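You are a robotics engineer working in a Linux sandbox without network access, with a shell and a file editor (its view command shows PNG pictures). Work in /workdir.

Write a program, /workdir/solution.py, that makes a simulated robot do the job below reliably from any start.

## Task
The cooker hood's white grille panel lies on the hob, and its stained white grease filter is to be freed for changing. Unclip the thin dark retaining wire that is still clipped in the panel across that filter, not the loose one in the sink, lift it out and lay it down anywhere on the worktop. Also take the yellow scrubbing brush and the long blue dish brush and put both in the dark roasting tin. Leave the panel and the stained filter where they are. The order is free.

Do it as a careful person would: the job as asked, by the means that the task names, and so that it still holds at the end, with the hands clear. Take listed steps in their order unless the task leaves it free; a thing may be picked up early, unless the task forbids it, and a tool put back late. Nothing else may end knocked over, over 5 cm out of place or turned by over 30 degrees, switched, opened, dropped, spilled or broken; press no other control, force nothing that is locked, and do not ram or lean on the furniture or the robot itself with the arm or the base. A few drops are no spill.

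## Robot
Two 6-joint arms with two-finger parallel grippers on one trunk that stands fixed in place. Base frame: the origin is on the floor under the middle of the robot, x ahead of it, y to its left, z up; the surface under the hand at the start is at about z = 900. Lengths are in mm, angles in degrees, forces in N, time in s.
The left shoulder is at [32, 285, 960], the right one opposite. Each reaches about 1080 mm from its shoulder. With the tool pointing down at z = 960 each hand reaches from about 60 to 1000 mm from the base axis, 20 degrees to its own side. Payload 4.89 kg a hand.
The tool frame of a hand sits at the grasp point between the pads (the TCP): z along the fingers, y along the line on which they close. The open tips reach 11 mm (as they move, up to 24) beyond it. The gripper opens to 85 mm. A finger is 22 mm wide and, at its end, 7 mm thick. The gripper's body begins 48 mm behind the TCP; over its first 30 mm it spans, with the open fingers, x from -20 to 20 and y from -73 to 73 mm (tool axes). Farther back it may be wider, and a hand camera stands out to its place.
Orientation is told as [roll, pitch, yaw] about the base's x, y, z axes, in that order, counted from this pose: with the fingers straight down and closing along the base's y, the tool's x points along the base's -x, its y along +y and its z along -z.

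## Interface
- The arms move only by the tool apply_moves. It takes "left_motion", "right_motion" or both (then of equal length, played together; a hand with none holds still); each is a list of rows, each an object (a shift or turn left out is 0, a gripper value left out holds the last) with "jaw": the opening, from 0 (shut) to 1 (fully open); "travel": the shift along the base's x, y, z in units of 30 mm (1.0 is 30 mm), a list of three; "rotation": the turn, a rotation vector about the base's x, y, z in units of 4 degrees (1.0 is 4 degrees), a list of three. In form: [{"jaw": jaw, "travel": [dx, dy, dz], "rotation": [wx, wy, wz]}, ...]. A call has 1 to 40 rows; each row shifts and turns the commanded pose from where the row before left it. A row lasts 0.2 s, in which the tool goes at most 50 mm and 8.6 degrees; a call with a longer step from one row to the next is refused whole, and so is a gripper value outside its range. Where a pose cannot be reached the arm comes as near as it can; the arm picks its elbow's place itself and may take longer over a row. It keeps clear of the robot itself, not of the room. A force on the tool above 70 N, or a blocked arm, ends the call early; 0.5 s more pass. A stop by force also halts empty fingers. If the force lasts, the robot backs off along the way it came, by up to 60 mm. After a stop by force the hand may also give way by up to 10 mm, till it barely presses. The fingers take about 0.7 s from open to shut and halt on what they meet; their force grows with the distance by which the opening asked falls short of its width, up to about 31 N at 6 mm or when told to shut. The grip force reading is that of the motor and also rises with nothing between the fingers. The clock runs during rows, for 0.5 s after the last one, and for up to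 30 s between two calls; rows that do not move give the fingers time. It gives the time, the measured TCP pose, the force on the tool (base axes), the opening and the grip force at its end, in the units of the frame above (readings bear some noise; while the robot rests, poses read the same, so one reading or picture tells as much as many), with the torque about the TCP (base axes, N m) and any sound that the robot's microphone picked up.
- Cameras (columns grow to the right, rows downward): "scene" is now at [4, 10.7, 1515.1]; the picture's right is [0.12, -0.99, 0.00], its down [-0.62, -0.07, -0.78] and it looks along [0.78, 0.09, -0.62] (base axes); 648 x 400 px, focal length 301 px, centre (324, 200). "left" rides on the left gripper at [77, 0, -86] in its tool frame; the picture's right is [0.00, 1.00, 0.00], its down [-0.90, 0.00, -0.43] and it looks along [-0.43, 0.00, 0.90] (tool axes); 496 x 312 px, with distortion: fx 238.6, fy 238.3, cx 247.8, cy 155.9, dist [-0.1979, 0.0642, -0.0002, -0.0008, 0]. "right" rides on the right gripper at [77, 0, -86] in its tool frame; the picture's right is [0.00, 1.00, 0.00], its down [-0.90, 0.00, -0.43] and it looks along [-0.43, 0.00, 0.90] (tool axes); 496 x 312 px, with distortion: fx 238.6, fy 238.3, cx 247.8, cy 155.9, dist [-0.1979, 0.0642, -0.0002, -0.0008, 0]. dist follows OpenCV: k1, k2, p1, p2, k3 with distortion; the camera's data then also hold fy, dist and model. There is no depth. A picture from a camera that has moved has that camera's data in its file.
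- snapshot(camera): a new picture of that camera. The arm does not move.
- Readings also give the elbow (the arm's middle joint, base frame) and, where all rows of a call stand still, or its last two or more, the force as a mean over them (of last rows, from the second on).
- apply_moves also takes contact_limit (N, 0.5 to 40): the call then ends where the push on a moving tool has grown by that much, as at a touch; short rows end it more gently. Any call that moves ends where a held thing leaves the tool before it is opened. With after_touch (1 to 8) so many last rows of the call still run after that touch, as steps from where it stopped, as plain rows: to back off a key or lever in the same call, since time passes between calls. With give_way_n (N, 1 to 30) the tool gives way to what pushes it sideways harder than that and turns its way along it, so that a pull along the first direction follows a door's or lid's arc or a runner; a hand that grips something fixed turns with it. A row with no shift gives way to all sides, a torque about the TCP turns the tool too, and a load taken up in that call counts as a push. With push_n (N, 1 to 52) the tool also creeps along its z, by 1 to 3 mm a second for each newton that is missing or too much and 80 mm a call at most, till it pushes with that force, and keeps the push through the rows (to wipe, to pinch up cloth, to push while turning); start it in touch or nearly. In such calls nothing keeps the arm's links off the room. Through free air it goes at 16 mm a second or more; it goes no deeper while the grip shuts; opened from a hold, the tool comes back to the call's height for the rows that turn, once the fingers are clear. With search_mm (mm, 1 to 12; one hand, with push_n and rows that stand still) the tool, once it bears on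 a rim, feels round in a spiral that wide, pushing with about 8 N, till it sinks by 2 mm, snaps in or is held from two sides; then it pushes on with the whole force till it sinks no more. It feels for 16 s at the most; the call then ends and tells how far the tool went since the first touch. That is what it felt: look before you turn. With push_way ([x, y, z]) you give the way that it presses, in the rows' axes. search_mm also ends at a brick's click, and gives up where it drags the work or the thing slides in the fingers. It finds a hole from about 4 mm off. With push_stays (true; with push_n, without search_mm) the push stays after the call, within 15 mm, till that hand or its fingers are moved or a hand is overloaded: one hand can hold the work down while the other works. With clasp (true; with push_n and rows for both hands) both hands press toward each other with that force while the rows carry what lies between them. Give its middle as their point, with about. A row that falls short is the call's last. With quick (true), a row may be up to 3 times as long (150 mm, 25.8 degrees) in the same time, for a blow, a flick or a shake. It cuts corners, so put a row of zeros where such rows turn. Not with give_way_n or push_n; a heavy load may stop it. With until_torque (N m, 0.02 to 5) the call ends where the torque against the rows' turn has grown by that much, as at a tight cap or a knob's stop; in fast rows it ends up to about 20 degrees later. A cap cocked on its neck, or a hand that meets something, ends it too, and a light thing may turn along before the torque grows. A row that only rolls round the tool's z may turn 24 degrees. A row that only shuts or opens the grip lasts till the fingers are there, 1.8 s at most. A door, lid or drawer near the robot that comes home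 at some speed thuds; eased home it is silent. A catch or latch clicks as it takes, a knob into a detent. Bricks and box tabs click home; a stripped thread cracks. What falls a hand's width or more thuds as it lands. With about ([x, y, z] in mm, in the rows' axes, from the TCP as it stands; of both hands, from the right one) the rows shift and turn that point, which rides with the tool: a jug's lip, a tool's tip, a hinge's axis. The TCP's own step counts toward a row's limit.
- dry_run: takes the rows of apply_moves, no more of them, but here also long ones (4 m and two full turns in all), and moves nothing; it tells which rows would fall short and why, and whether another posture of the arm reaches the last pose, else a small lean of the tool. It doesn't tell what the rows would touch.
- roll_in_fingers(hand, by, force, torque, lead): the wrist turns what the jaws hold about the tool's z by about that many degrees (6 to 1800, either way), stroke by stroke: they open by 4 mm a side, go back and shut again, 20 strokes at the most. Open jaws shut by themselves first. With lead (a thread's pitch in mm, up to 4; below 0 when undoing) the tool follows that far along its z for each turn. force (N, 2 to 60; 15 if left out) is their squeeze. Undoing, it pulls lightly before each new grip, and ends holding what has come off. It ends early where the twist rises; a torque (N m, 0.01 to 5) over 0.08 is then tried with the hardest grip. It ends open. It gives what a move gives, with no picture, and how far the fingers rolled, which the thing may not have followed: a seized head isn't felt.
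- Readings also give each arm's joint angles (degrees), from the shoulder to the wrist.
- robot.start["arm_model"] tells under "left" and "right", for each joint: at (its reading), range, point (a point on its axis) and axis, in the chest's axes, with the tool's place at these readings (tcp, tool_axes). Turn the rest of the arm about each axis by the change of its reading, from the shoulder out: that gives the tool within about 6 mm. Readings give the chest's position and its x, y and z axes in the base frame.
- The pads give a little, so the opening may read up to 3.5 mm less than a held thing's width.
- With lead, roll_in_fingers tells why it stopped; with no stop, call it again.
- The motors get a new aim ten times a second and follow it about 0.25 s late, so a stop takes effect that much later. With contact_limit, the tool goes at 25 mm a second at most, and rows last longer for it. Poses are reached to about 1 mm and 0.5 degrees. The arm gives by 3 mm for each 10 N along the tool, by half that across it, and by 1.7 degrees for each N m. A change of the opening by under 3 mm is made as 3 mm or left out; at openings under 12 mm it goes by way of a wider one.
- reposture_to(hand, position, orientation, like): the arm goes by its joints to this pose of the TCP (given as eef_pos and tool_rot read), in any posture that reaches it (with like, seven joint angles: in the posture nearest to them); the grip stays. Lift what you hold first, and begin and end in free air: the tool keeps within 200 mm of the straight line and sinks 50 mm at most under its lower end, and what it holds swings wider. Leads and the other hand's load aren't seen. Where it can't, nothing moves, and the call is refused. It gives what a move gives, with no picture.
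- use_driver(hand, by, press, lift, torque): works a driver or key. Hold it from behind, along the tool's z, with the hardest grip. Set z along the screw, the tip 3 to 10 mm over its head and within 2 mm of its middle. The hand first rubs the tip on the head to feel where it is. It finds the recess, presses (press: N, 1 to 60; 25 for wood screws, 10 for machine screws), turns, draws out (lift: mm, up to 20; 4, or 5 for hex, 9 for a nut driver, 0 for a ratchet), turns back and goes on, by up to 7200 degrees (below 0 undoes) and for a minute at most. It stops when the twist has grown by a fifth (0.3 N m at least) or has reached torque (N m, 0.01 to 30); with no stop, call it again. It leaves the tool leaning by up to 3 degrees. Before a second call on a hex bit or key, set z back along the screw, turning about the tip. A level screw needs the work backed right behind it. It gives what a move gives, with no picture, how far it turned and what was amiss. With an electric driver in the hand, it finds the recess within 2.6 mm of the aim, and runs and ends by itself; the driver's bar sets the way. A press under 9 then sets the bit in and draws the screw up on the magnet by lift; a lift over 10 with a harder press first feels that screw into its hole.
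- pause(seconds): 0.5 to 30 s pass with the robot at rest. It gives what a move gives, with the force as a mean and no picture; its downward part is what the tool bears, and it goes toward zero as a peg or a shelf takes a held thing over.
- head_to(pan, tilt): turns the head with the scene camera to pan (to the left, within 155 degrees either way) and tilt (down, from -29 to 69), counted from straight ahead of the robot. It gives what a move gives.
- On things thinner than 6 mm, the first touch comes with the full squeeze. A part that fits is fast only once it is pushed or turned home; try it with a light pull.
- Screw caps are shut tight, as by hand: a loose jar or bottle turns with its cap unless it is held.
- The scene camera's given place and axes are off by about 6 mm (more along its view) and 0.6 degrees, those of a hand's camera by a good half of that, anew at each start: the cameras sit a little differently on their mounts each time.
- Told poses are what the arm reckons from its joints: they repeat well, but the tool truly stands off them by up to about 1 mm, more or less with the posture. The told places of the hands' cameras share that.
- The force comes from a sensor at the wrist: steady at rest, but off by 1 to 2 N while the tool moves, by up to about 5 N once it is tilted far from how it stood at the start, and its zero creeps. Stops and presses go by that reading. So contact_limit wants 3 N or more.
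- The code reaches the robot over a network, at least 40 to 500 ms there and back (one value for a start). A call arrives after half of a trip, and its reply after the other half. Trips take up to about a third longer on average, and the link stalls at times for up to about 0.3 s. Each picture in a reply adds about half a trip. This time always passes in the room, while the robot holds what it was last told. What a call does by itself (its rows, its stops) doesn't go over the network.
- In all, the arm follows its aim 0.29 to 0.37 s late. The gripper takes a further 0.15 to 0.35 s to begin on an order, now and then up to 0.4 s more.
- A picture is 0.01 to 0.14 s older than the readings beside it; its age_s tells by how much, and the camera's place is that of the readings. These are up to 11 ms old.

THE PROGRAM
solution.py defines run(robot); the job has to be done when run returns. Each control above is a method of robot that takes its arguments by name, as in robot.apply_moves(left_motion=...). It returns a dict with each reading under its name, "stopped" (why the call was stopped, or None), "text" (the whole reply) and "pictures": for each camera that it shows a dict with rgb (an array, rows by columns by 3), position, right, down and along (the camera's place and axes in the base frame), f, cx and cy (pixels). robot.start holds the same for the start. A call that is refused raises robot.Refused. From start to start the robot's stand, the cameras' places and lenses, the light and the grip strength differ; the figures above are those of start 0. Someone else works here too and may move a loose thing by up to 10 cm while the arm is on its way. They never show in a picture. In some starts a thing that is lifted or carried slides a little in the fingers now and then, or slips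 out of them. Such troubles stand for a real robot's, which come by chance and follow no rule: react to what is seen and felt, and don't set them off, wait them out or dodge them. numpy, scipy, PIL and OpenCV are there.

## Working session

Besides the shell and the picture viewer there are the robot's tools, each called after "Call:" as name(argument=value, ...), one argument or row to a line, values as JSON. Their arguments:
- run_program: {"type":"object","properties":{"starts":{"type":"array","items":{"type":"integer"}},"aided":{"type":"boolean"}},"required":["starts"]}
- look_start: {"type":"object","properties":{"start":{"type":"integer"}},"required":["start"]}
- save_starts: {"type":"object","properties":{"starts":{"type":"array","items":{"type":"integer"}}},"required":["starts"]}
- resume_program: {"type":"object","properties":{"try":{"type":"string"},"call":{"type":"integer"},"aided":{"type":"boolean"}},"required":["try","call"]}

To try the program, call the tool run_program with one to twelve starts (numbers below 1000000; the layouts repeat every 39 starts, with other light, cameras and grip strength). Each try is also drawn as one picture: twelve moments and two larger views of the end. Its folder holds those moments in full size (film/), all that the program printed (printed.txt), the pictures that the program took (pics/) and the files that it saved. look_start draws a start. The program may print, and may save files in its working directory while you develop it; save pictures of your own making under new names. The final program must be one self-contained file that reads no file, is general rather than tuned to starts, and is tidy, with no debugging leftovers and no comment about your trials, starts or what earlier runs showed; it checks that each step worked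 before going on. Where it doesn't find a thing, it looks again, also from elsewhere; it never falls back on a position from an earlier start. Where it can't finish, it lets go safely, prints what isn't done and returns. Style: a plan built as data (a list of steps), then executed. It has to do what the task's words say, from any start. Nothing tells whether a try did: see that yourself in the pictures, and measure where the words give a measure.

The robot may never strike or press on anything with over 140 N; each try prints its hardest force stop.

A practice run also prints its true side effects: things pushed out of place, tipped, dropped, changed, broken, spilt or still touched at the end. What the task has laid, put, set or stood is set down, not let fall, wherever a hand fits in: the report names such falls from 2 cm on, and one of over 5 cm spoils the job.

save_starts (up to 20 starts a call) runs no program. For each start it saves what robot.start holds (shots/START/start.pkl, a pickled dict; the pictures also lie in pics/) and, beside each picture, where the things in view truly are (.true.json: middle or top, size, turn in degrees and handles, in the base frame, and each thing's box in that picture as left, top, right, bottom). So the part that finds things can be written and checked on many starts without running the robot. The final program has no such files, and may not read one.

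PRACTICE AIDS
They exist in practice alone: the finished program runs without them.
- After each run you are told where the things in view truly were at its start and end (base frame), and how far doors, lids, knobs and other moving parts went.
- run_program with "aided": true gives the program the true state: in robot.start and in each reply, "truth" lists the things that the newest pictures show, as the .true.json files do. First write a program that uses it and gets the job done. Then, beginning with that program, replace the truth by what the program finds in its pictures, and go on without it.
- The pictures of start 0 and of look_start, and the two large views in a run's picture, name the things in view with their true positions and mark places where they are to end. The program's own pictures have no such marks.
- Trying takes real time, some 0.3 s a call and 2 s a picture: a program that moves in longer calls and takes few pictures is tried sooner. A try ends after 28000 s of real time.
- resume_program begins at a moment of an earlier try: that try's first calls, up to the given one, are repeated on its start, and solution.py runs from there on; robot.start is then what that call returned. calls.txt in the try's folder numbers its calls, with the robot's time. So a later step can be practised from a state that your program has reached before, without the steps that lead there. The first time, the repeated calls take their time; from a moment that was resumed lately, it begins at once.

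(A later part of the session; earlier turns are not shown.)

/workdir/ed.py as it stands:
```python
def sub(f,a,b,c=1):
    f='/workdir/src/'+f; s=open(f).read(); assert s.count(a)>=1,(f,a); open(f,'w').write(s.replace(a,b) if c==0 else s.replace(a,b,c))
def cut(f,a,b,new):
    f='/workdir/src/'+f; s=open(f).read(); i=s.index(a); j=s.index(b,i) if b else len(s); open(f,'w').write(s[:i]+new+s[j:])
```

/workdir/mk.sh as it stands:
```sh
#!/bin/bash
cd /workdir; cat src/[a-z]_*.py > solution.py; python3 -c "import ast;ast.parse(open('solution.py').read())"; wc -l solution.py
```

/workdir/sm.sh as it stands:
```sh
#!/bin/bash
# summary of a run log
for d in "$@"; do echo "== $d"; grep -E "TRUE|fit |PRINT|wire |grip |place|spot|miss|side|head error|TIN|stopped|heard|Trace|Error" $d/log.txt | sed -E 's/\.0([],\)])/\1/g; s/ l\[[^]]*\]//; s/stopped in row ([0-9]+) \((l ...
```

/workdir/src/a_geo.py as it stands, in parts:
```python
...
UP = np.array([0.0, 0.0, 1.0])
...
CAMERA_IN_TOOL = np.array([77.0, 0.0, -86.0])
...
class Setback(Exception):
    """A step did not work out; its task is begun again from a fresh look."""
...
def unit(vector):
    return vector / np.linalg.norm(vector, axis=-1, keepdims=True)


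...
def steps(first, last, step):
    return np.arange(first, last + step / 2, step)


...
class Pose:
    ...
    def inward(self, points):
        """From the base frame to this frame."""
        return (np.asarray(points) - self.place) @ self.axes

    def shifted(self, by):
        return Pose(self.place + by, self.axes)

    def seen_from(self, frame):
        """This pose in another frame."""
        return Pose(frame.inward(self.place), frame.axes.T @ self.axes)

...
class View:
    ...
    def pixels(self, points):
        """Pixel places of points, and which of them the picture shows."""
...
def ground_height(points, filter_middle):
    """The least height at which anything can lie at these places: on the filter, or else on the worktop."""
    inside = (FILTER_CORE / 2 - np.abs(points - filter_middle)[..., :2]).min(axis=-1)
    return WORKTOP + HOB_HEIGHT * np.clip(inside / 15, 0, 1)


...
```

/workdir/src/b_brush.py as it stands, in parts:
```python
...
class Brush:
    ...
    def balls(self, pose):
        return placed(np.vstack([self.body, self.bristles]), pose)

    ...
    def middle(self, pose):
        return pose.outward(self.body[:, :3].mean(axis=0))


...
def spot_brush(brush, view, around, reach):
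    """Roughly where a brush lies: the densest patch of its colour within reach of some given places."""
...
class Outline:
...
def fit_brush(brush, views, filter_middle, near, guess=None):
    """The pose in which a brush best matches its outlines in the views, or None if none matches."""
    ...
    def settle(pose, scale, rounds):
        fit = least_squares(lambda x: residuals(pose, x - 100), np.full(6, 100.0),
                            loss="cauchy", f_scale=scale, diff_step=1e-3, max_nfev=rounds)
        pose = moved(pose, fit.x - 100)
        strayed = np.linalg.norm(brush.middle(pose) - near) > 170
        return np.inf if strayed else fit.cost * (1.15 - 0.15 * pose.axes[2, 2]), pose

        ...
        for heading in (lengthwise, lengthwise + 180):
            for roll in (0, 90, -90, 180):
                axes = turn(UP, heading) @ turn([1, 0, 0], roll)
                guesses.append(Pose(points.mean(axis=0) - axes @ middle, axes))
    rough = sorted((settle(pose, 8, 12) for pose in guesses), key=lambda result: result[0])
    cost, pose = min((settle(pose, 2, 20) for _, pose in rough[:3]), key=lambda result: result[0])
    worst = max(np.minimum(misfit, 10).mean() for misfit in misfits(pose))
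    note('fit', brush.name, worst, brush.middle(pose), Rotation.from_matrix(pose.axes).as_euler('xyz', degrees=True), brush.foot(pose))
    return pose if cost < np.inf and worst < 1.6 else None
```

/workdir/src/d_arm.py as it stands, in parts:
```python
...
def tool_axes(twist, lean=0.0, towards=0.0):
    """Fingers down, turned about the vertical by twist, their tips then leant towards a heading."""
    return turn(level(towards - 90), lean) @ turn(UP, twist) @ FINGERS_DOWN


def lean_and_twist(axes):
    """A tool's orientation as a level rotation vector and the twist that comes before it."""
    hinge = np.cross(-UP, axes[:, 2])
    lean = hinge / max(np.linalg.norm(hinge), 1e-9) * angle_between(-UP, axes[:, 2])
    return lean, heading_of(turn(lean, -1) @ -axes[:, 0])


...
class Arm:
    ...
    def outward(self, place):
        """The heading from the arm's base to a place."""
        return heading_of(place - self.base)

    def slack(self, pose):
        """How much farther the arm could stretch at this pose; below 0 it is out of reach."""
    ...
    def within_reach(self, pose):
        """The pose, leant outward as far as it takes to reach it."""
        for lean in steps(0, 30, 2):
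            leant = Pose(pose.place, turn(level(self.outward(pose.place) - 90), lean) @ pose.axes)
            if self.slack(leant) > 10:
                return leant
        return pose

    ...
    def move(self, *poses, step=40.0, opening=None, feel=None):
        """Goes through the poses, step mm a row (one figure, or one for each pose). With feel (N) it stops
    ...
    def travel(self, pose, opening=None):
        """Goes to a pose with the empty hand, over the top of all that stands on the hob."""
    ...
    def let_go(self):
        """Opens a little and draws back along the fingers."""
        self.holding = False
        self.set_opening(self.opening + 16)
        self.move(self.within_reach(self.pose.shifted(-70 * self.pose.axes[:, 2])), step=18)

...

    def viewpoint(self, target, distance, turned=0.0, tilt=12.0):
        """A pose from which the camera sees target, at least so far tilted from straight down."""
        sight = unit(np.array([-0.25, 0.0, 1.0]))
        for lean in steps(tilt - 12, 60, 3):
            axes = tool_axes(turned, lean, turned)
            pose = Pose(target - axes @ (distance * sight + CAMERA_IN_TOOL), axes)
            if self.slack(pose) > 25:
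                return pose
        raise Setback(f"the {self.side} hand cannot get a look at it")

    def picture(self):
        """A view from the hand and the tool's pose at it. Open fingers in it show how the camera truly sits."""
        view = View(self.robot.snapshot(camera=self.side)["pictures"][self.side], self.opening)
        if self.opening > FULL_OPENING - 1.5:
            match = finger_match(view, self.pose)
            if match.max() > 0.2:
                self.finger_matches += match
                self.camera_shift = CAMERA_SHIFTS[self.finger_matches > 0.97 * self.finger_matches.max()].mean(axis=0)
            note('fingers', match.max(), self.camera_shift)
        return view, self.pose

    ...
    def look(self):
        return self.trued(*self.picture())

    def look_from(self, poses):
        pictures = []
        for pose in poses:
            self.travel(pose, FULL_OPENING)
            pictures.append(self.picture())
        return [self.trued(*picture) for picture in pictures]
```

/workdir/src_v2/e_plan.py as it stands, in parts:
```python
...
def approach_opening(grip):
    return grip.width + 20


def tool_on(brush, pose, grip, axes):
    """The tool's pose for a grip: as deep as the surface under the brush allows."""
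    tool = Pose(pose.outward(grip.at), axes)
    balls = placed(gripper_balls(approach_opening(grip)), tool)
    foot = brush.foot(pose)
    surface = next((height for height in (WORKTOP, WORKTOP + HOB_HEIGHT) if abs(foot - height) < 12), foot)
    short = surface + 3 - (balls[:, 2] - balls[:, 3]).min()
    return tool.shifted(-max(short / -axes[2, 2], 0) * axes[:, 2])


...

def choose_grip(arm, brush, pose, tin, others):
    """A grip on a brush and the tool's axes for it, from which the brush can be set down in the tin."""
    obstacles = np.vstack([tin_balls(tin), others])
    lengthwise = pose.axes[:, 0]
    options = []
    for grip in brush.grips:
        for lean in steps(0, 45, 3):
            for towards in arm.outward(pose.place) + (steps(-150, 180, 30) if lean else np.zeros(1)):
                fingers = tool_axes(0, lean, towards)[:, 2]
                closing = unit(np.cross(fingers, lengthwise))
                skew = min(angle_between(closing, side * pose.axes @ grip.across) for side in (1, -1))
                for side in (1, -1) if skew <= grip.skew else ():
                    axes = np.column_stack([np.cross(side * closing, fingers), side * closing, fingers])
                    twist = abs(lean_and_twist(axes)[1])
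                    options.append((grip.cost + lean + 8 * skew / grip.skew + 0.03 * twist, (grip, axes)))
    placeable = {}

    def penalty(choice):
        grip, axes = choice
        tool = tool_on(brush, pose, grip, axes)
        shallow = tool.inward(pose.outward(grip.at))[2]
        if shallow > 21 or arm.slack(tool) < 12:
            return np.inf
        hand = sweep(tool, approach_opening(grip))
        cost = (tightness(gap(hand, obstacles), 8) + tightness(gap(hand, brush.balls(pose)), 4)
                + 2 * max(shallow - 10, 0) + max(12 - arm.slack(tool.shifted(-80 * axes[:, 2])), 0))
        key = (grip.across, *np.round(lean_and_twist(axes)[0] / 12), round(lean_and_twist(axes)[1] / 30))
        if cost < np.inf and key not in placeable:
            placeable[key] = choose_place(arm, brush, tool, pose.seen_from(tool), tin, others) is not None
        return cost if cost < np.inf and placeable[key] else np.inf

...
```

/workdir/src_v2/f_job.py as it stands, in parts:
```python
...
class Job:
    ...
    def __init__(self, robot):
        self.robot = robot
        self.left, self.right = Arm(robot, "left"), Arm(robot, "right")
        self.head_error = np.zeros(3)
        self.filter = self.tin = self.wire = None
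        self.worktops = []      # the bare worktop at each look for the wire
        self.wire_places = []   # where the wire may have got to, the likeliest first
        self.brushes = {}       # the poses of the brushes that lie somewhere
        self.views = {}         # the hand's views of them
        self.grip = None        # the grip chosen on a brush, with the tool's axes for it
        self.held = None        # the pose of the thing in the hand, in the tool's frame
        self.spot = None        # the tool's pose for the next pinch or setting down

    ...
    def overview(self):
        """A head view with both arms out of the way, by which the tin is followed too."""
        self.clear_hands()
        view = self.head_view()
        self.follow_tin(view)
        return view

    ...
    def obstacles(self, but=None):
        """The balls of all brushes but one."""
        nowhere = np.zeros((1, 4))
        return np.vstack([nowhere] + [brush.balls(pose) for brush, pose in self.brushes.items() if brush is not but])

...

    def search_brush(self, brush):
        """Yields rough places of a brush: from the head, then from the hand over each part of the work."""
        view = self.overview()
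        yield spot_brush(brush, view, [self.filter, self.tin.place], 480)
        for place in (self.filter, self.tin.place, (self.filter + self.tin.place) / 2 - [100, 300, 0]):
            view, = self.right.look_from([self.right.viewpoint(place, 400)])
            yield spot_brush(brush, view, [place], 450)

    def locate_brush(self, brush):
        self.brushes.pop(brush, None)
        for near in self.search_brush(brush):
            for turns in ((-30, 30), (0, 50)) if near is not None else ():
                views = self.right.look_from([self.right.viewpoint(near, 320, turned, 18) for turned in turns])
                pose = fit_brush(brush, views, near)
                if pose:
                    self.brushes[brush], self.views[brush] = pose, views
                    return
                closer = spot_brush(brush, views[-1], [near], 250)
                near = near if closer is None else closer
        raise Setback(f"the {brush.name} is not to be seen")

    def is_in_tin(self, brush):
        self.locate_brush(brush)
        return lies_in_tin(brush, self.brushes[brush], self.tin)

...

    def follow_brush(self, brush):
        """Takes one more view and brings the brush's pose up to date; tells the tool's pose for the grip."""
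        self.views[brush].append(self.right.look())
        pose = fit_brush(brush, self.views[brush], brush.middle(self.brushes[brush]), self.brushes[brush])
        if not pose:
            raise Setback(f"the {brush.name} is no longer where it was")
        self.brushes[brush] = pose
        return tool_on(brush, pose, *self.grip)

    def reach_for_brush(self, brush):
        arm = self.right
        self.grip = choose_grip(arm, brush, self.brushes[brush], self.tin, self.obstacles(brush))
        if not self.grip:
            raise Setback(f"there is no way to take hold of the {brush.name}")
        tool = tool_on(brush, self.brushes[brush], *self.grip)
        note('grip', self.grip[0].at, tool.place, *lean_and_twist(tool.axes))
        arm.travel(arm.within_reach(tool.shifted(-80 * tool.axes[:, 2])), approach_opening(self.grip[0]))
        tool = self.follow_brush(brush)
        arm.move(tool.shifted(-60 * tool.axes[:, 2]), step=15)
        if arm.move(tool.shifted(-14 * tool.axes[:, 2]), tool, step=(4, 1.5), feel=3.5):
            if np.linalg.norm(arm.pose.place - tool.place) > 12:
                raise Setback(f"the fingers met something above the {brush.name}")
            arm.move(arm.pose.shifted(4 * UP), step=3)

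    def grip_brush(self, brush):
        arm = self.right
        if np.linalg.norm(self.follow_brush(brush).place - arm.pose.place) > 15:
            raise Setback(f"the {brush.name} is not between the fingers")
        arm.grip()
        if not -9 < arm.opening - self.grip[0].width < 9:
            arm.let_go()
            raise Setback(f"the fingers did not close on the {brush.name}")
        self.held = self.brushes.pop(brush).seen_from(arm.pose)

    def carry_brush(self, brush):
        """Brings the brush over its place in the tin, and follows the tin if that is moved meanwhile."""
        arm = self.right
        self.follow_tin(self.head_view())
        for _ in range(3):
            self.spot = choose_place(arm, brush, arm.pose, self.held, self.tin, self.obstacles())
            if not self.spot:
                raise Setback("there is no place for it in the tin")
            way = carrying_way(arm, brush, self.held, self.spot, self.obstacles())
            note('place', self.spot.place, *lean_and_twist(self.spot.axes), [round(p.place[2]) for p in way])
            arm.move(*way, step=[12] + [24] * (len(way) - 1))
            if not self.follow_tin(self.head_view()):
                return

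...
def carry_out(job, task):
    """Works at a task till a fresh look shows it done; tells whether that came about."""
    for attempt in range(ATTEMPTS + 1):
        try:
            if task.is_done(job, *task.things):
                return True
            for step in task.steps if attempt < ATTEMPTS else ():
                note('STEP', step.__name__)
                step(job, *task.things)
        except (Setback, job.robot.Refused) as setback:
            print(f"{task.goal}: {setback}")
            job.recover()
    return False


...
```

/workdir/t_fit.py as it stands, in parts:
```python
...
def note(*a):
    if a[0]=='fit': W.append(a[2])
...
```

View /workdir/v/a.png

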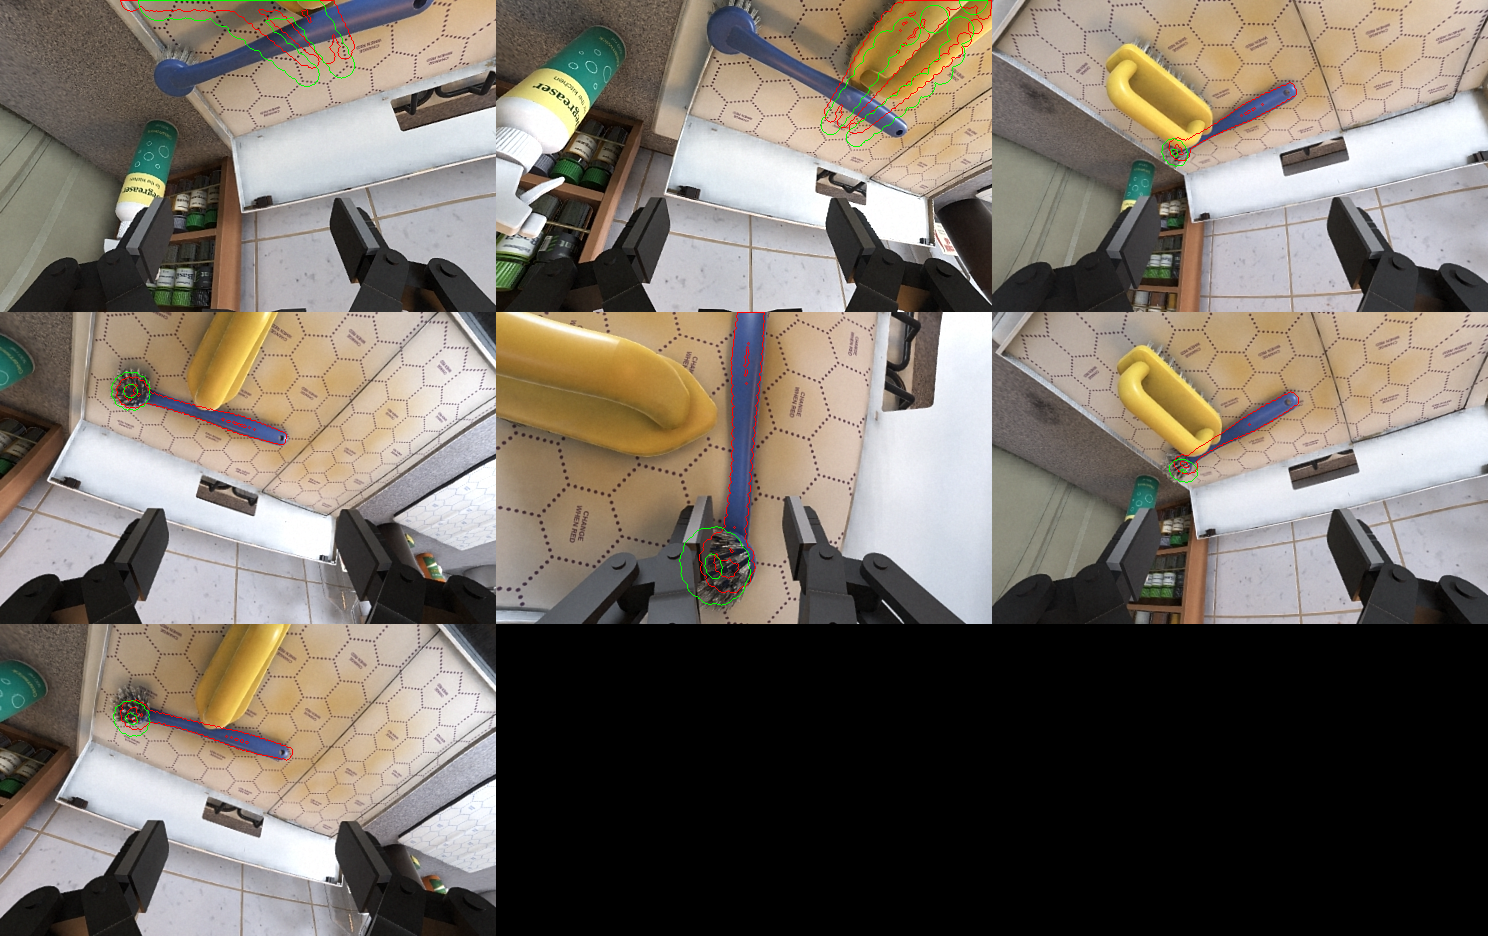

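```bash
cd /workdir && python3 - <<'E'
from ed import *
sub('b_brush.py',"    return pose if cost < np.inf and worst < 1.6 else None",
"""    shown = min(view.pixels(pose.outward(brush.body[:, :3]))[1].mean() for view in views[:2])
    return pose if cost < np.inf and worst < 1.5 and shown > 0.6 else None""")
cut('d_arm.py','    def viewpoint(','    def picture(','''    def viewpoint(self, target, distance, heading=0.0, tilt=12.0):
        """A pose from which the camera sees target, at least so far tilted from straight down towards a
        heading, or towards one nearer to the arm's own if that is out of reach."""
        sight = unit(np.array([-0.25, 0.0, 1.0]))
        for turned in np.linspace(heading, self.outward(target), 5):
            for lean in steps(tilt - 12, 50, 3):
                axes = tool_axes(turned, lean, turned)
                pose = Pose(target - axes @ (distance * sight + CAMERA_IN_TOOL), axes)
                if self.slack(pose) > 25:
                    return pose
        raise Setback(f"the {self.side} hand cannot get a look at it")

''')
sub('e_plan.py','def tool_on(brush, pose, grip, axes):','def tool_on(brush, pose, filter_middle, grip, axes):')
sub('e_plan.py',"    short = surface + 3 - (balls[:, 2] - balls[:, 3]).min()",
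"    short = (np.maximum(ground_height(balls[:, :3], filter_middle), surface) + 3 - balls[:, 2] + balls[:, 3]).max()")
sub('e_plan.py','def choose_grip(arm, brush, pose, tin, others):\n    """A grip on a brush and the tool\'s axes for it, from which the brush can be set down in the tin."""',
'def choose_grip(arm, brush, pose, filter_middle, tin, others, failed):\n    """A grip on a brush and the tool\'s axes for it, from which the brush can be set down in the tin.\n    Grips that have failed are less welcome."""')
sub('e_plan.py',"""                    options.append((grip.cost + lean + 8 * skew / grip.skew + 0.03 * twist, (grip, axes)))""",
"""                    cost = grip.cost + 15 * failed.count(grip) + lean + 8 * skew / grip.skew + 0.03 * twist
                    options.append((cost, (grip, axes)))""")
sub('e_plan.py',"tool = tool_on(brush, pose, grip, axes)","tool = tool_on(brush, pose, filter_middle, grip, axes)")
sub('f_job.py',"        self.held = None ","        self.failed_grips = []\n        self.held = None ")
cut('f_job.py','    def search_brush(','    def is_in_tin','''    def search_brush(self, brush):
        """Yields rough places of a brush: from the head, then from the hand over each part of the work."""
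        view = self.overview()
        yield spot_brush(brush, view, [self.filter, self.tin.place], 480)
        for place in (self.filter, self.tin.place, (self.filter + self.tin.place) / 2 - [100, 300, 0]):
            view, = self.right.look_from([self.right.viewpoint(place, 400)])
            yield spot_brush(brush, view, [place], 450)

    def locate_brush(self, brush):
        arm = self.right
        self.brushes.pop(brush, None)
        for near in self.search_brush(brush):
            for turns in ((-35, 25), (-5, 45)) if near is not None else ():
                views = arm.look_from([arm.viewpoint(near, 320, arm.outward(near) + turned, 18) for turned in turns])
                pose = fit_brush(brush, views, self.filter, near)
                if pose:
                    self.brushes[brush], self.views[brush] = pose, views
                    return
                closer = spot_brush(brush, views[-1], [near], 250)
                near = near if closer is None else closer
        raise Setback(f"the {brush.name} is not to be seen")

''')
cut('f_job.py','    def follow_brush(','    def carry_brush','''    def follow_brush(self, brush):
        """Takes one more view and brings the brush's pose up to date; tells the tool's pose for the grip."""
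        self.views[brush].append(self.right.look())
        pose = self.brushes[brush]
        pose = fit_brush(brush, self.views[brush], self.filter, brush.middle(pose), pose)
        if not pose:
            raise Setback(f"the {brush.name} is no longer where it was")
        self.brushes[brush] = pose
        return tool_on(brush, pose, self.filter, *self.grip)

    def reach_for_brush(self, brush):
        arm, pose = self.right, self.brushes[brush]
        self.grip = choose_grip(arm, brush, pose, self.filter, self.tin, self.obstacles(brush), self.failed_grips)
        if not self.grip:
            raise Setback(f"there is no way to take hold of the {brush.name}")
        tool = tool_on(brush, pose, self.filter, *self.grip)
        note('grip', self.grip[0].at, tool.place, *lean_and_twist(tool.axes))
        arm.travel(arm.within_reach(tool.shifted(-80 * tool.axes[:, 2])), approach_opening(self.grip[0]))
        tool = self.follow_brush(brush)
        arm.move(tool.shifted(-60 * tool.axes[:, 2]), step=15)
        if arm.move(tool.shifted(-14 * tool.axes[:, 2]), tool, step=(4, 1.5), feel=3.5):
            arm.move(arm.pose.shifted(4 * UP), step=3)

    def grip_brush(self, brush):
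        arm, grip = self.right, self.grip[0]
        if np.linalg.norm(self.follow_brush(brush).place - arm.pose.place) < 15:
            arm.grip()
            if abs(arm.opening - grip.width) < 9:
                self.held = self.brushes.pop(brush).seen_from(arm.pose)
                return
        self.failed_grips.append(grip)
        arm.let_go()
        raise Setback(f"the fingers did not close on the {brush.name}")

''')
sub('f_job.py',"except (Setback, job.robot.Refused) as setback:","except (Setback, ValueError, job.robot.Refused) as setback:")
E
./mk.sh; cat runs/019_start26/calls.txt | sed -n 28,42p | cut -c1-150; for s in 19 20 21 22; do W=130 ./sm.sh runs/019_start$s | grep -vE "^(fit|wire|miss|side|spot|l t|place|head)" ; done
```

```text
1303 solution.py
28 55.5 s apply_moves
29 55.6 s snapshot
30 60.7 s apply_moves
31 60.8 s snapshot
32 63.7 s apply_moves
33 63.8 s snapshot
34 68.7 s apply_moves
35 68.8 s snapshot
36 73.1 s apply_moves
37 73.2 s snapshot
38 76.9 s apply_moves
39 77.0 s snapshot
40 82.8 s apply_moves
41 82.9 s snapshot
42 84.1 s apply_moves
== runs/019_start19
PIC 1 scene TRUE scrubbing brush ([887, -120, 991], 0, 0) TRUE roasting tin ([555, 200, 932], -90, 0) TRUE dish brush ([967, -167,
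PIC 5 right TRUE retaining wire ([911, 147, 954], -90, 0)
grip (-18, 0, 27) [ 965.6 -184.7  990. ] [  4.9 -17.3   0. ] 85.85
SCENARIO dish_side
PRINT put the dish brush in the tin: the right arm could not get there
r t57.0 [ 956.6 -162.2  984. ] tw82 F[0.4 2.  3.7] o17.6 35.7 {'contact_limit': 5} TOUCH26
PIC 12 scene TRUE scrubbing brush ([881, -124, 991], 5, 0) TRUE dish brush ([953, -142, 988], -97, 12)
grip (-40, 0, 30) [ 947.3 -182.6  986.1] [  4.5 -14.3   0. ] 80.33
PIC 20 scene TRUE dish brush ([954, -142, 988], -99, 12)
PIC 21 scene TRUE dish brush ([597, 191, 1022], -91, 4)
r t114.0 [596.8 151.3 930.9] tw89 F[0.7 0.6 2.8] o16.6 35.6 {'contact_limit': 4.5} TOUCH27
PIC 22 scene TRUE dish brush ([597, 192, 928], -91, 4)
PIC 23 scene TRUE dish brush ([597, 193, 924], -92, 0)
grip (-8, 0, 74) [ 871.7 -125.6 1022. ] [ 3.  -8.5  0. ] 5.38
PIC 32 scene TRUE scrubbing brush ([497, 198, 1037], 90, 1)
r t167.9 [497.  187.9 979.5] tw90 F[0.3 0.9 1.9] o25.6 35.8 {'contact_limit': 4.5} TOUCH26
PIC 33 scene TRUE scrubbing brush ([497, 197, 947], 90, 1)
PIC 34 scene TRUE scrubbing brush ([497, 197, 946], 90, 0)
PIC 46 left TRUE retaining wire ([537, 745, 902], 0, 0)
PRINT Done.
== runs/019_start20
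PIC 1 scene TRUE scrubbing brush ([837, -120, 991], 0, 0) TRUE roasting tin ([505, 200, 932], -90, 0) TRUE dish brush ([917, -167,
PIC 5 right TRUE retaining wire ([861, 147, 954], -90, 0)
grip (-18, 0, 27) [ 913.5 -182.5  995.1] [ 2.6 -8.6  0. ] 86.97
PRINT put the dish brush in the tin: test drop
PIC 12 scene TRUE scrubbing brush ([836, -120, 991], 0, 0) TRUE dish brush ([692, -34, 972], -89, 13)
grip (-18, 0, 27) [689.8 -48.7 979.4] [ 0. -0.  0.] -87.4
r t94.0 [693.4 -49.6 978.6] tw-88 F[-0.8  0.1  0.9] o38.5 0.5 {'contact_limit': 3.5} TOUCH22
PIC 20 scene TRUE dish brush ([693, -34, 972], -89, 13)
PIC 21 scene TRUE dish brush ([558, 192, 1022], -91, 6)
r t110.2 [557.1 177.9 934.9] tw-89 F[ 0.1 -0.2  0.7] o17.9 44.6 {'contact_limit': 4.5} TOUCH29
PIC 22 scene TRUE dish brush ([558, 193, 924], -91, 6)
PIC 23 scene TRUE dish brush ([556, 193, 924], -91, 0)
grip (-8, 0, 74) [ 828.4 -119.1 1022.2] [ 1.1 -2.8  0. ] 0.52
PIC 32 scene TRUE scrubbing brush ([457, 197, 1033], 90, 2)
r t165.3 [458.9 191.9 984.3] tw90 F[-0.1 -0.6  0.4] o25.5 44.5 {'contact_limit': 4.5} TOUCH23
PIC 33 scene TRUE scrubbing brush ([458, 199, 948], 90, 2)
PIC 34 scene TRUE scrubbing brush ([458, 199, 946], 90, 0)
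PIC 47 left TRUE retaining wire ([490, 689, 902], 0, 0)
PRINT Done.
== runs/019_start21
PIC 1 scene TRUE scrubbing brush ([887, -120, 991], 0, 0) TRUE roasting tin ([555, 200, 932], -90, 0) TRUE dish brush ([967, -167,
PIC 5 right TRUE retaining wire ([911, 147, 954], -90, 0)
grip (-18, 0, 27) [ 964.7 -182.5  993.5] [  5.  -17.3   0. ] 85.81
PIC 12 scene TRUE scrubbing brush ([886, -120, 991], 0, 0) TRUE dish brush ([967, -167, 990], -93, 10)
PIC 13 scene TRUE dish brush ([609, 194, 1019], -92, 2)
r t63.6 [609.9 176.9 932. ] tw90 F[ 0.9 -0.6  0.5] o18.1 22.4 {'contact_limit': 4.5} TOUCH26
PIC 14 scene TRUE dish brush ([611, 194, 927], -92, 2)
PIC 15 scene TRUE dish brush ([611, 195, 924], -92, 0)
grip (-8, 0, 74) [ 878.  -119.3 1024.3] [ 3.1 -8.5  0. ] 0.41
SCENARIO scrub_side
PRINT put the scrubbing brush in the tin: test drop
PIC 23 scene TRUE scrubbing brush ([841, 0, 991], 24, 0)
grip (-8, 0, 74) [ 833.1   -0.6 1024.1] [ 4.3 -7.9  0. ] 24.55
PIC 31 scene TRUE scrubbing brush ([841, 2, 991], 25, 0)
PIC 32 scene TRUE scrubbing brush ([508, 198, 1037], 91, 2)
r t161.6 [509.1 191.8 981.2] tw90 F[ 0.4 -0.3  0. ] o25.6 23.3 {'contact_limit': 4.5} TOUCH24
PIC 33 scene TRUE scrubbing brush ([508, 198, 948], 91, 2)
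PIC 34 scene TRUE scrubbing brush ([508, 198, 946], 90, 0)
PIC 47 left TRUE retaining wire ([548, 792, 902], 0, 0)
PRINT Done.
== runs/019_start22
PIC 1 scene TRUE scrubbing brush ([837, -120, 991], 0, 0) TRUE roasting tin ([505, 200, 932], -90, 0) TRUE dish brush ([917, -167,
PIC 5 right TRUE retaining wire ([861, 147, 954], -90, 0)
grip (-18, 0, 27) [ 916.8 -185.   992.2] [ 2.6 -8.6  0. ] 85.82
PIC 12 scene TRUE scrubbing brush ([836, -120, 991], 0, 0) TRUE dish brush ([919, -167, 990], -94, 10)
PIC 13 scene TRUE scrubbing brush ([837, -120, 991], 0, 0) TRUE dish brush ([558, 194, 1019], -91, 3)
r t73.4 [558.2 174.2 931.4] tw89 F[-0.6 -0.7  1.4] o17.7 37.5 {'contact_limit': 4.5} TOUCH26
PIC 14 scene TRUE dish brush ([558, 192, 929], -91, 2)
PIC 15 scene TRUE dish brush ([559, 194, 924], -90, 4)
grip (-8, 0, 74) [ 829.1 -121.3 1021.8] [-0.5 -3.   0. ] -0.44
PRINT put the scrubbing brush in the tin: test drop
PIC 23 scene TRUE scrubbing brush ([609, -5, 962], 61, 71)
grip (-8, -12, 17) [624.6 -24.  963.3] [ 5.1 10.8 -0. ] 62.99
PIC 31 scene TRUE scrubbing brush ([608, -6, 964], 58, 76) TRUE dish brush ([559, 194, 924], -90, 3)
PIC 32 scene TRUE scrubbing brush ([469, 196, 1037], 88, 78) TRUE dish brush ([558, 194, 924], -90, 0)
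r t185.5 [492.7 187.2 944.6] tw91 F[ 0.3  0.1 -2.3] o36.4 36.9 {'contact_limit': 4.5} TOUCH28
PIC 33 scene TRUE scrubbing brush ([467, 196, 943], 87, 75)
PIC 34 scene TRUE scrubbing brush ([460, 198, 930], 88, 106)
PIC 47 left TRUE retaining wire ([502, 685, 902], 0, 0)
PRINT Done.
```

Call:
resume_program(
  try="019_start26",
  call=28,
  aided=true,
)

```text
start 26: the program ran to its end; ended at 330 s after 126 calls; force stops 0; side effects: none; picture: runs/020_start26/film.png
truly, at the start (base frame, mm): hood grille panel middle [882.0, 0.0, 998.0], turned -90.0 degrees; scrubbing brush middle [837.0, -120.0, 991.0], turned 0.0 degrees; roasting tin middle [505.0, 200.0, 932.0], turned -90.0 degrees; dish brush middle [917.0, -167.0, 990.0], turned -92.0 degrees; oven mode dial middle [347.0, 142.0, 806.0], turned to 0.0 degrees (shut 0.0, open 270.0); front left knob middle [715.0, -262.0, 920.0], turned to 0.0 degrees (shut 0.0, open 170.0)
truly, at the end (base frame, mm): hood grille panel middle [882.0, 0.0, 998.0], turned -90.0 degrees; scrubbing brush middle [448.0, 205.0, 946.0], turned 87.0 degrees; roasting tin middle [505.0, 200.0, 932.0], turned -90.0 degrees; dish brush middle [510.0, 199.0, 920.0], turned 79.0 degrees
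truly, parts that move: oven mode dial turns from 0 (shut) to 270 (open) degrees: 0 at the start, 0 to 0 on the way, 0 at the end; front left knob turns from 0 (shut) to 170 (open) degrees: 0 at the start, 0 to 0 on the way, 0 at the end; right slide bolt slides from 0 (shut) to 12 (open) mm: 0 at the start, 0 to 0 on the way, 0 at the end; spray trigger turns from 0 (shut) to 20 (open) degrees: -0 at the start, -0 to -0 on the way, -0 at the end; left slide bolt slides from 0 (shut) to 12 (open) mm: 0 at the start, 0 to 0 on the way, 0 at the end; top drawer unit drawer slides from 0 (shut) to 475 (open) mm: 0 at the start, 0 to 0 on the way, 0 at the end; oven temperature dial turns from 0 (shut) to 260 (open) degrees: 0 at the start, 0 to 0 on the way, 0 at the end; second drawer unit drawer slides from 0 (shut) to 475 (open) mm: 0 at the start, 0 to 0 on the way, 0 at the end
put the dish brush in the tin: it slipped out of the fingers
Done. cpu 25
```

```bash
cd /workdir && W=170 ./sm.sh runs/020_start26 | grep -vE "^(wire|miss|side|spot|l t|head)"; grep -B6 -A2 "left the tool" runs/020_start26/log.txt | cut -c1-150
```

```text
== runs/020_start26
PIC 1 scene TRUE scrubbing brush ([837, -118, 991], 2, 0) TRUE roasting tin ([505, 200, 932], -90, 0) TRUE dish brush ([935, -106, 961], -86, 140)
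PIC 5 right TRUE retaining wire ([861, 147, 954], -90, 0)
fit dish brush 0.19 [ 932.1 -109.3  963.9] [122.5   6.8  90. ] 946.95
fit scrubbing brush 0.15 [ 834.2 -119.   992.8] [-0.1 -2.5  1.6] 948.11
grip (-40, 0, 30) [ 935.9 -145.4  981.5] [11.6 -9.5  0. ] -87.79
fit dish brush 0.26 [ 939.3 -111.2  956.7] [151.5   5.8  95.8] 945.6
fit dish brush 0.28 [ 939.4 -111.1  956.6] [151.5   5.6  96. ] 945.4
PIC 12 scene TRUE dish brush ([934, -106, 961], -87, 139)
place [555.3 147.5 940.8] [ 15.6 -11.9   0. ] -97.38 
r t102.5 [ 941.8 -148.7 1016.5] tw-88 F[-0.5  0.8  0.1] o0.0 24.2  stopped in row 4 (right hand): the held thing left the tool; the comma 
PRINT put the dish brush in the tin: it slipped out of the fingers
PIC 13 scene TRUE dish brush ([941, -105, 961], -88, 140)
fit dish brush 0.18 [ 939.2 -109.3  962.1] [123.    6.   88.2] 946.9
fit scrubbing brush 0.16 [ 834.7 -119.   992.8] [ 0.3 -2.2  1.5] 948.3
grip (-40, 0, 30) [ 943.5 -151.1  979.6] [26.6 -4.5  0. ] 89.66
fit dish brush 0.68 [ 942.1 -114.5  960.3] [141.9   3.2  93.4] 947.41
fit dish brush 0.67 [ 942.1 -114.9  961.1] [142.5   3.9  93.5] 949.37
PIC 21 scene TRUE dish brush ([938, -105, 961], -90, 136)
place [504.6 251.1 952.1] [-18.4  -0.2   0. ] -98.43 
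PIC 22 scene TRUE scrubbing brush ([838, -119, 991], 3, 0) TRUE dish brush ([513, 206, 1018], 81, 102)
r t166.6 [504.5 250.5 951.1] tw-98 F[ 0.2 -1.4  0.2] o9.6 29.8 {'contact_limit': 4.5} TOUCH31
PIC 23 scene TRUE dish brush ([510, 199, 920], 79, 100)
fit dish brush 0.35 [507.3 204.8 924.2] [134.7   6.  -98.8] 911.62
fit scrubbing brush 0.15 [ 835.4 -119.   993. ] [-0.2 -0.7  2. ] 950.21
grip (-8, 0, 74) [ 830.6 -119.1 1025. ] [-0.5 -3.   0. ] 1.99
fit scrubbing brush 0.16 [ 835.1 -119.1  993.7] [ 0.1 -0.7  1.8] 950.95
fit scrubbing brush 0.66 [ 835.  -118.8  993.5] [-0.5 -0.9  2.1] 950.38
PIC 32 scene TRUE scrubbing brush ([838, -118, 991], 2, 0)
place [447.7 196.9 978.2] [ 2.   0.1 -0. ] 87.18 
PIC 33 scene TRUE scrubbing brush ([446, 204, 1031], 87, 2)
r t222.8 [447.9 197.8 987.7] tw87 F[-0.9 -0.2 -1.3] o25.6 29.2 {'contact_limit': 4.5} TOUCH23
PIC 34 scene TRUE scrubbing brush ([448, 205, 948], 87, 1)
PIC 35 scene TRUE scrubbing brush ([448, 205, 946], 87, 0)
fit scrubbing brush 0.24 [446.4 201.2 952.2] [ 1.8  0.4 85.8] 909.47
fit dish brush 0.34 [507.3 204.5 925. ] [133.3   6.4 -98.8] 911.14
PIC 47 left TRUE retaining wire ([502, 744, 902], 0, 0)
PRINT Done.
   fit dish brush 0.28 [ 939.4 -111.1  956.6] [151.5   5.6  96. ] 945.4
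r t100.8 [ 942.4 -148.8  981. ] l[11.7 -9.9] tw-88 F[-0.3  1.   2. ] o15.6 30.0   
   STEP carry_brush
   PIC 12 scene TRUE dish brush ([934.0, -106.0, 961.0], -87.0, 139)
   tin score 0.87 [504. 198. 900.]
   place [555.3 147.5 940.8] [ 15.6 -11.9   0. ] -97.38 [1088, 1095, 1095, 1095, 1095, 1094, 1093, 1090, 1087, 1036, 1033, 1033, 1033, 1034, 1034, 103
r t102.5 [ 941.8 -148.7 1016.5] l[ 12.2 -12.5] tw-88 F[-0.5  0.8  0.1] o0.0 24.2  stopped in row 4 (right hand): the held thing left the tool; the com
   PRINT put the dish brush in the tin: it slipped out of the fingers
r t103.8 [ 942.3 -149.  1016.3] l[ 12.2 -12.4] tw-88 F[-0.4  0.8  0. ] o16.0 0.0   
```

View /workdir/runs/020_start26/film.png

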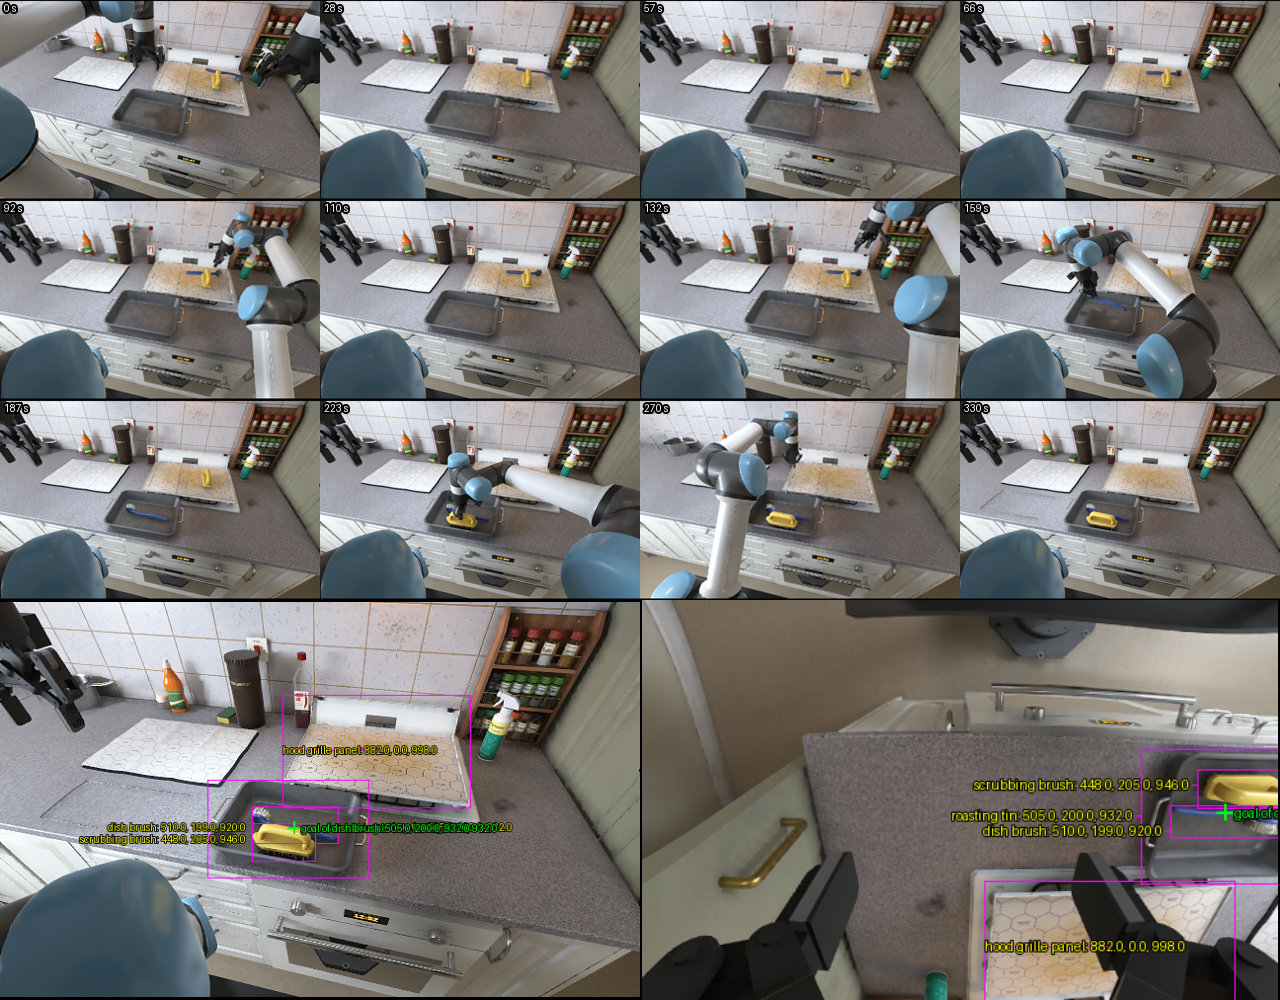

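```bash
cd /workdir && python3 - <<'E'
from ed import *
sub('f_job.py','''        arm.move(tool.shifted(-60 * tool.axes[:, 2]), step=15)
        if arm.move(tool.shifted(-14 * tool.axes[:, 2]), tool, step=(4, 1.5), feel=3.5):
            arm.move(arm.pose.shifted(4 * UP), step=3)
''','''        fingers = tool.axes[:, 2]
        shallow = tool.inward(self.brushes[brush].outward(self.grip[0].at))[2]
        deepest = tool.shifted(np.clip(shallow - 12, 0, 8) * fingers)
        arm.move(tool.shifted(-60 * fingers), step=15)
        if arm.move(tool.shifted(-14 * fingers), tool, deepest, step=(4, 1.5, 0.8), feel=3.5):
            arm.settle(arm.pose.shifted(1.8 * UP))
''')
sub('f_job.py','''    def reach_for_brush(self, brush):
''','''    def reach_for_brush(self, brush):
        """Brings the open fingers round the brush; where it lies flat, to just above what it lies on."""
''')
sub('f_job.py',"if abs(arm.opening - grip.width) < 9:","if -11 < arm.opening - grip.width < 9:")
E
./mk.sh
```

```text
1307 solution.py
```

Call:
resume_program(
  try="019_start26",
  call=28,
  aided=true,
)

```text
start 26: the program ran to its end; ended at 357 s after 139 calls; force stops 0; side effects: none; picture: runs/021_start26/film.png
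truly, at the start (base frame, mm): hood grille panel middle [882.0, 0.0, 998.0], turned -90.0 degrees; scrubbing brush middle [837.0, -120.0, 991.0], turned 0.0 degrees; roasting tin middle [505.0, 200.0, 932.0], turned -90.0 degrees; dish brush middle [917.0, -167.0, 990.0], turned -92.0 degrees; oven mode dial middle [347.0, 142.0, 806.0], turned to 0.0 degrees (shut 0.0, open 270.0); front left knob middle [715.0, -262.0, 920.0], turned to 0.0 degrees (shut 0.0, open 170.0)
truly, at the end (base frame, mm): hood grille panel middle [882.0, 0.0, 998.0], turned -90.0 degrees; scrubbing brush middle [461.0, 201.0, 946.0], turned 87.0 degrees; roasting tin middle [505.0, 200.0, 932.0], turned -90.0 degrees; dish brush middle [558.0, 200.0, 921.0], turned -86.0 degrees
truly, parts that move: oven mode dial turns from 0 (shut) to 270 (open) degrees: 0 at the start, 0 to 0 on the way, 0 at the end; front left knob turns from 0 (shut) to 170 (open) degrees: 0 at the start, 0 to 0 on the way, 0 at the end; right slide bolt slides from 0 (shut) to 12 (open) mm: 0 at the start, 0 to 0 on the way, 0 at the end; spray trigger turns from 0 (shut) to 20 (open) degrees: -0 at the start, -0 to -0 on the way, -0 at the end; left slide bolt slides from 0 (shut) to 12 (open) mm: 0 at the start, 0 to 0 on the way, -0 at the end; oven temperature dial turns from 0 (shut) to 260 (open) degrees: 0 at the start, 0 to 0 on the way, 0 at the end; top drawer unit drawer slides from 0 (shut) to 475 (open) mm: 0 at the start, 0 to 0 on the way, 0 at the end; second drawer unit drawer slides from 0 (shut) to 475 (open) mm: 0 at the start, 0 to 0 on the way, 0 at the end
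put the dish brush in the tin: there is no way to take hold of the dish brush
put the dish brush in the tin: it slipped out of the fingers
Done. cpu 27
```

```bash
cd /workdir && grep -vE "tin score|fingers|^l t" runs/021_start26/log.txt | sed -n 8,75p | cut -c1-160
```

```text
   head error [-3.  6.  0.]
   PIC 4 scene
r t71.5 [ 812.3  -33.  1180.5] l[ -4.6 -23.9] tw-11 F[-0.4  0.3 -1.1] o85.2 0.1   
   PIC 5 right TRUE retaining wire ([861.0, 147.0, 954.0], -90.0, 0)
r t75.3 [ 848.5 -109.5 1183.9] l[ 15.7 -14. ] tw49 F[0.1 0.4 0.2] o85.2 0.0   
   PIC 6 right
   fit dish brush 0.16 [ 935.  -112.8  959.9] [125.3   4.7  92. ] 946.91
   STEP locate_other_brush
r t80.7 [ 330.2 -340.6 1320.7] l[0.  0.1] tw-0 F[-0.7 -0.1 -0.2] o85.2 0.0   
   PIC 7 scene
r t85.0 [ 793.2 -100.2 1191.8] l[ -3.5 -14.3] tw-14 F[-0.8  0.2 -0.2] o85.2 0.1   
   PIC 8 right
r t88.0 [ 811.  -157.9 1191.2] l[ 10.9 -10.6] tw46 F[-0.9  1.2  0.7] o85.2 0.0   
   PIC 9 right
   fit scrubbing brush 0.16 [ 834.  -118.8  992.4] [-0.4 -2.5  1.1] 947.55
   STEP reach_for_brush
   PRINT put the dish brush in the tin: there is no way to take hold of the dish brush
r t92.9 [ 328.4 -338.6 1320. ] l[ 0.2 -0.3] tw-0 F[0.5 0.2 0.1] o85.2 0.0   
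   PIC 10 scene
r t97.2 [ 813.4  -34.6 1180.6] l[ -5.1 -23. ] tw-11 F[-0.6 -0.3 -0.4] o85.2 0.0   
   PIC 11 right
r t100.2 [ 849.7 -114.2 1184.6] l[ 16.  -13.9] tw48 F[-1.2  0.6  0.6] o85.2 0.1   
   PIC 12 right
   fit dish brush 0.18 [ 934.2 -113.5  961.8] [123.7   5.7  91.1] 947.42
   STEP locate_other_brush
r t104.8 [ 330.8 -339.6 1319.2] l[ 0.4 -0.1] tw0 F[ 0.2  0.5 -0.3] o85.2 0.0   
   PIC 13 scene
r t109.0 [ 793.8 -101.4 1192.5] l[ -4.1 -14.2] tw-14 F[-0.4 -0.6 -0.1] o85.2 0.1   
   PIC 14 right
r t112.0 [ 811.1 -157.6 1191.2] l[ 10.9 -10.5] tw46 F[-0.6  1.5  0.2] o85.2 0.0   
   PIC 15 right
   fit scrubbing brush 0.16 [ 834.3 -119.   992.3] [-0.1 -1.9  1.4] 948.26
   STEP reach_for_brush
   grip (-62, 0, 32) [ 939.6 -167.   981.5] [ -2.  -11.8   0. ] -87.95
r t118.9 [ 922.9 -163.5 1059.4] l[ -1.6 -14.1] tw-88 F[-0.2 -0.2  0.2] o38.4 0.1   
   PIC 16 right
   fit dish brush 0.24 [ 939.9 -112.6  956.7] [154.9   6.5  96. ] 945.77
r t120.5 [ 931.  -163.5 1041. ] l[ -2.1 -11.7] tw-88 F[-0.6  0.1 -0.8] o38.4 0.1   
r t127.5 [ 945.3 -164.6  975.7] l[ -2.1 -11.7] tw-88 F[-0.6 -0.2  0.8] o38.8 0.4 {'contact_limit': 3.5} stopped in row 32 (right hand): the force on the tool ch
r t128.4 [ 945.2 -164.5  976.7] l[ -2.1 -11.7] tw-88 F[-0.3 -0.6 -0.1] o38.4 0.1   
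r t129.3 [ 945.2 -164.5  977.6] l[ -2.1 -11.7] tw-88 F[-0.5 -0.1 -0.6] o38.4 0.1   
   STEP grip_brush
   PIC 17 right
   fit dish brush 0.26 [ 939.9 -112.7  956.6] [152.1   6.1  95.9] 945.55
r t131.1 [ 945.1 -164.6  978.4] l[ -1.7 -11.6] tw-88 F[0.  0.2 1. ] o17.6 29.5   
   STEP carry_brush
   PIC 18 scene TRUE dish brush ([937.0, -105.0, 961.0], -88.0, 138)
   place [558.3 133.3 936.2] [  2.6 -11.3   0. ] -97.49 [1083, 1091, 1091, 1091, 1091, 1091, 1090, 1087, 1086, 1077, 1029, 1029, 1029, 1029, 1029, 1029, 1029, 1
r t134.7 [ 916.4 -142.5 1089.5] l[ -0.4 -16.5] tw-88 F[-0.2 -0.3 -0.4] o0.0 24.1  stopped in row 12 (right hand): the held thing left the tool; the comm 
r t139.3 [ 330.1 -340.  1318.9] l[ 0.2 -0.3] tw-0 F[ 0.4 -0.1 -0.2] o0.0 23.8   
   PIC 19 scene TRUE dish brush ([950.0, -120.0, 965.0], -76.0, 99)
r t144.4 [ 838.7  -77.1 1180.8] l[ -6.2 -23. ] tw-15 F[ 0.  -0.7 -0.7] o85.2 0.0   
   PIC 20 right
r t148.2 [ 870.8 -156.  1183.6] l[ 14.6 -14.8] tw45 F[-1.   0.9  0.8] o85.2 0.1   
   PIC 21 right
   fit dish brush 0.23 [ 948.5 -126.1  964.5] [-142.6    7.5   99.1] 950.19
   STEP locate_other_brush
r t152.9 [ 328.7 -340.4 1319.9] l[ 0.2 -0.3] tw0 F[-0.4 -0.4 -0.5] o85.2 0.1   
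   PIC 22 scene
r t157.2 [ 795.7 -102.  1191.7] l[ -3.7 -14.2] tw-14 F[-0.2 -0.3  0. ] o85.2 0.0   
   PIC 23 right
r t160.2 [ 811.  -157.7 1190.9] l[ 11.1 -10.3] tw46 F[0.1 0.9 0.3] o85.2 0.0   
   PIC 24 right
   fit scrubbing brush 0.15 [ 834.4 -119.1  993.1] [ 0.1 -1.9  1.6] 949.02
   STEP reach_for_brush
   grip (-40, 0, 30) [ 943.7 -160.9  982.3] [  4.8 -14.2   0. ] -78.61
r t166.2 [ 924.8 -168.3 1059. ] l[  4.8 -14. ] tw-79 F[-0.3  0.8  0.9] o36.8 0.0   
   PIC 25 right
```

```bash
cd /workdir && python3 -c "
import pickle
s=pickle.load(open('shots/26/start.pkl','rb')); print(s['arm_model']['right']['point'], s['chest position'])"; grep -vE "tin score|fingers|^l t" runs/021_start26/log.txt | sed -n 76,92p | cut -c1-160
```

```text
[[60.0, -420.0, 0.0], [36.7, -284.0, 0.0], [36.7, -284.0, 0.0], [-25.6, -427.5, 416.3], [342.7, -364.5, 535.0], [321.3, -239.4, 535.0], [419.7, -222.2, 435.0]] [-0.1, -0.2, 960.2]
   fit dish brush 0.43 [ 951.4 -126.8  960.3] [-141.     6.6   99.7] 947.58
r t167.6 [ 930.8 -167.1 1041. ] l[  4.8 -14. ] tw-79 F[-0.7 -0.1  0.3] o36.8 0.1   
r t174.3 [ 945.5 -161.3  976.7] l[  5.1 -14.4] tw-78 F[-0.7  0.5  1.3] o36.8 0.1 {'contact_limit': 3.5} stopped in row 31 (right hand): the force on the tool ch
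r t175.2 [ 945.5 -161.1  977.8] l[  5.1 -14.4] tw-78 F[-0.8  0.3  0.2] o36.8 0.0   
r t176.1 [ 945.4 -161.3  978.9] l[  5.1 -14.4] tw-78 F[-0.6  0.7 -0.1] o36.8 0.1   
r t177.0 [ 945.5 -161.3  978.9] l[  5.1 -14.4] tw-78 F[-0.9  1.   0. ] o36.8 0.1   
r t177.8 [ 945.5 -161.3  978.9] l[  5.1 -14.4] tw-78 F[-0.1  0.5  0.2] o36.8 0.0   
   STEP grip_brush
   PIC 26 right
   fit dish brush 0.41 [ 951.5 -127.2  960.4] [-139.4    6.9   99.5] 946.86
r t179.7 [ 945.7 -162.1  977.9] l[  5.1 -14.5] tw-78 F[-0.7  0.6  0.3] o12.0 29.6   
   STEP carry_brush
   PIC 27 scene TRUE scrubbing brush ([838.0, -119.0, 991.0], 3.0, 0) TRUE dish brush ([948.0, -119.0, 965.0], -71.0, 97)
   place [545.9 152.9 935.8] [  8.5 -15.8   0. ] -91.65 [1084, 1088, 1088, 1088, 1088, 1088, 1087, 1085, 1085, 1082, 1030, 1027, 1027, 1028, 1029, 1029, 1029, 1
r t189.0 [ 592.   117.3 1028.8] l[  8.3 -15.7] tw-92 F[-0.5  0.7 -0.3] o12.0 29.6   
r t190.5 [ 545.2  154.1 1028. ] l[  8.3 -15.6] tw-92 F[-0.2 -0.4 -0.1] o12.0 29.4   
   PIC 28 scene TRUE dish brush ([558.0, 200.0, 1017.0], -86.0, 96)
```

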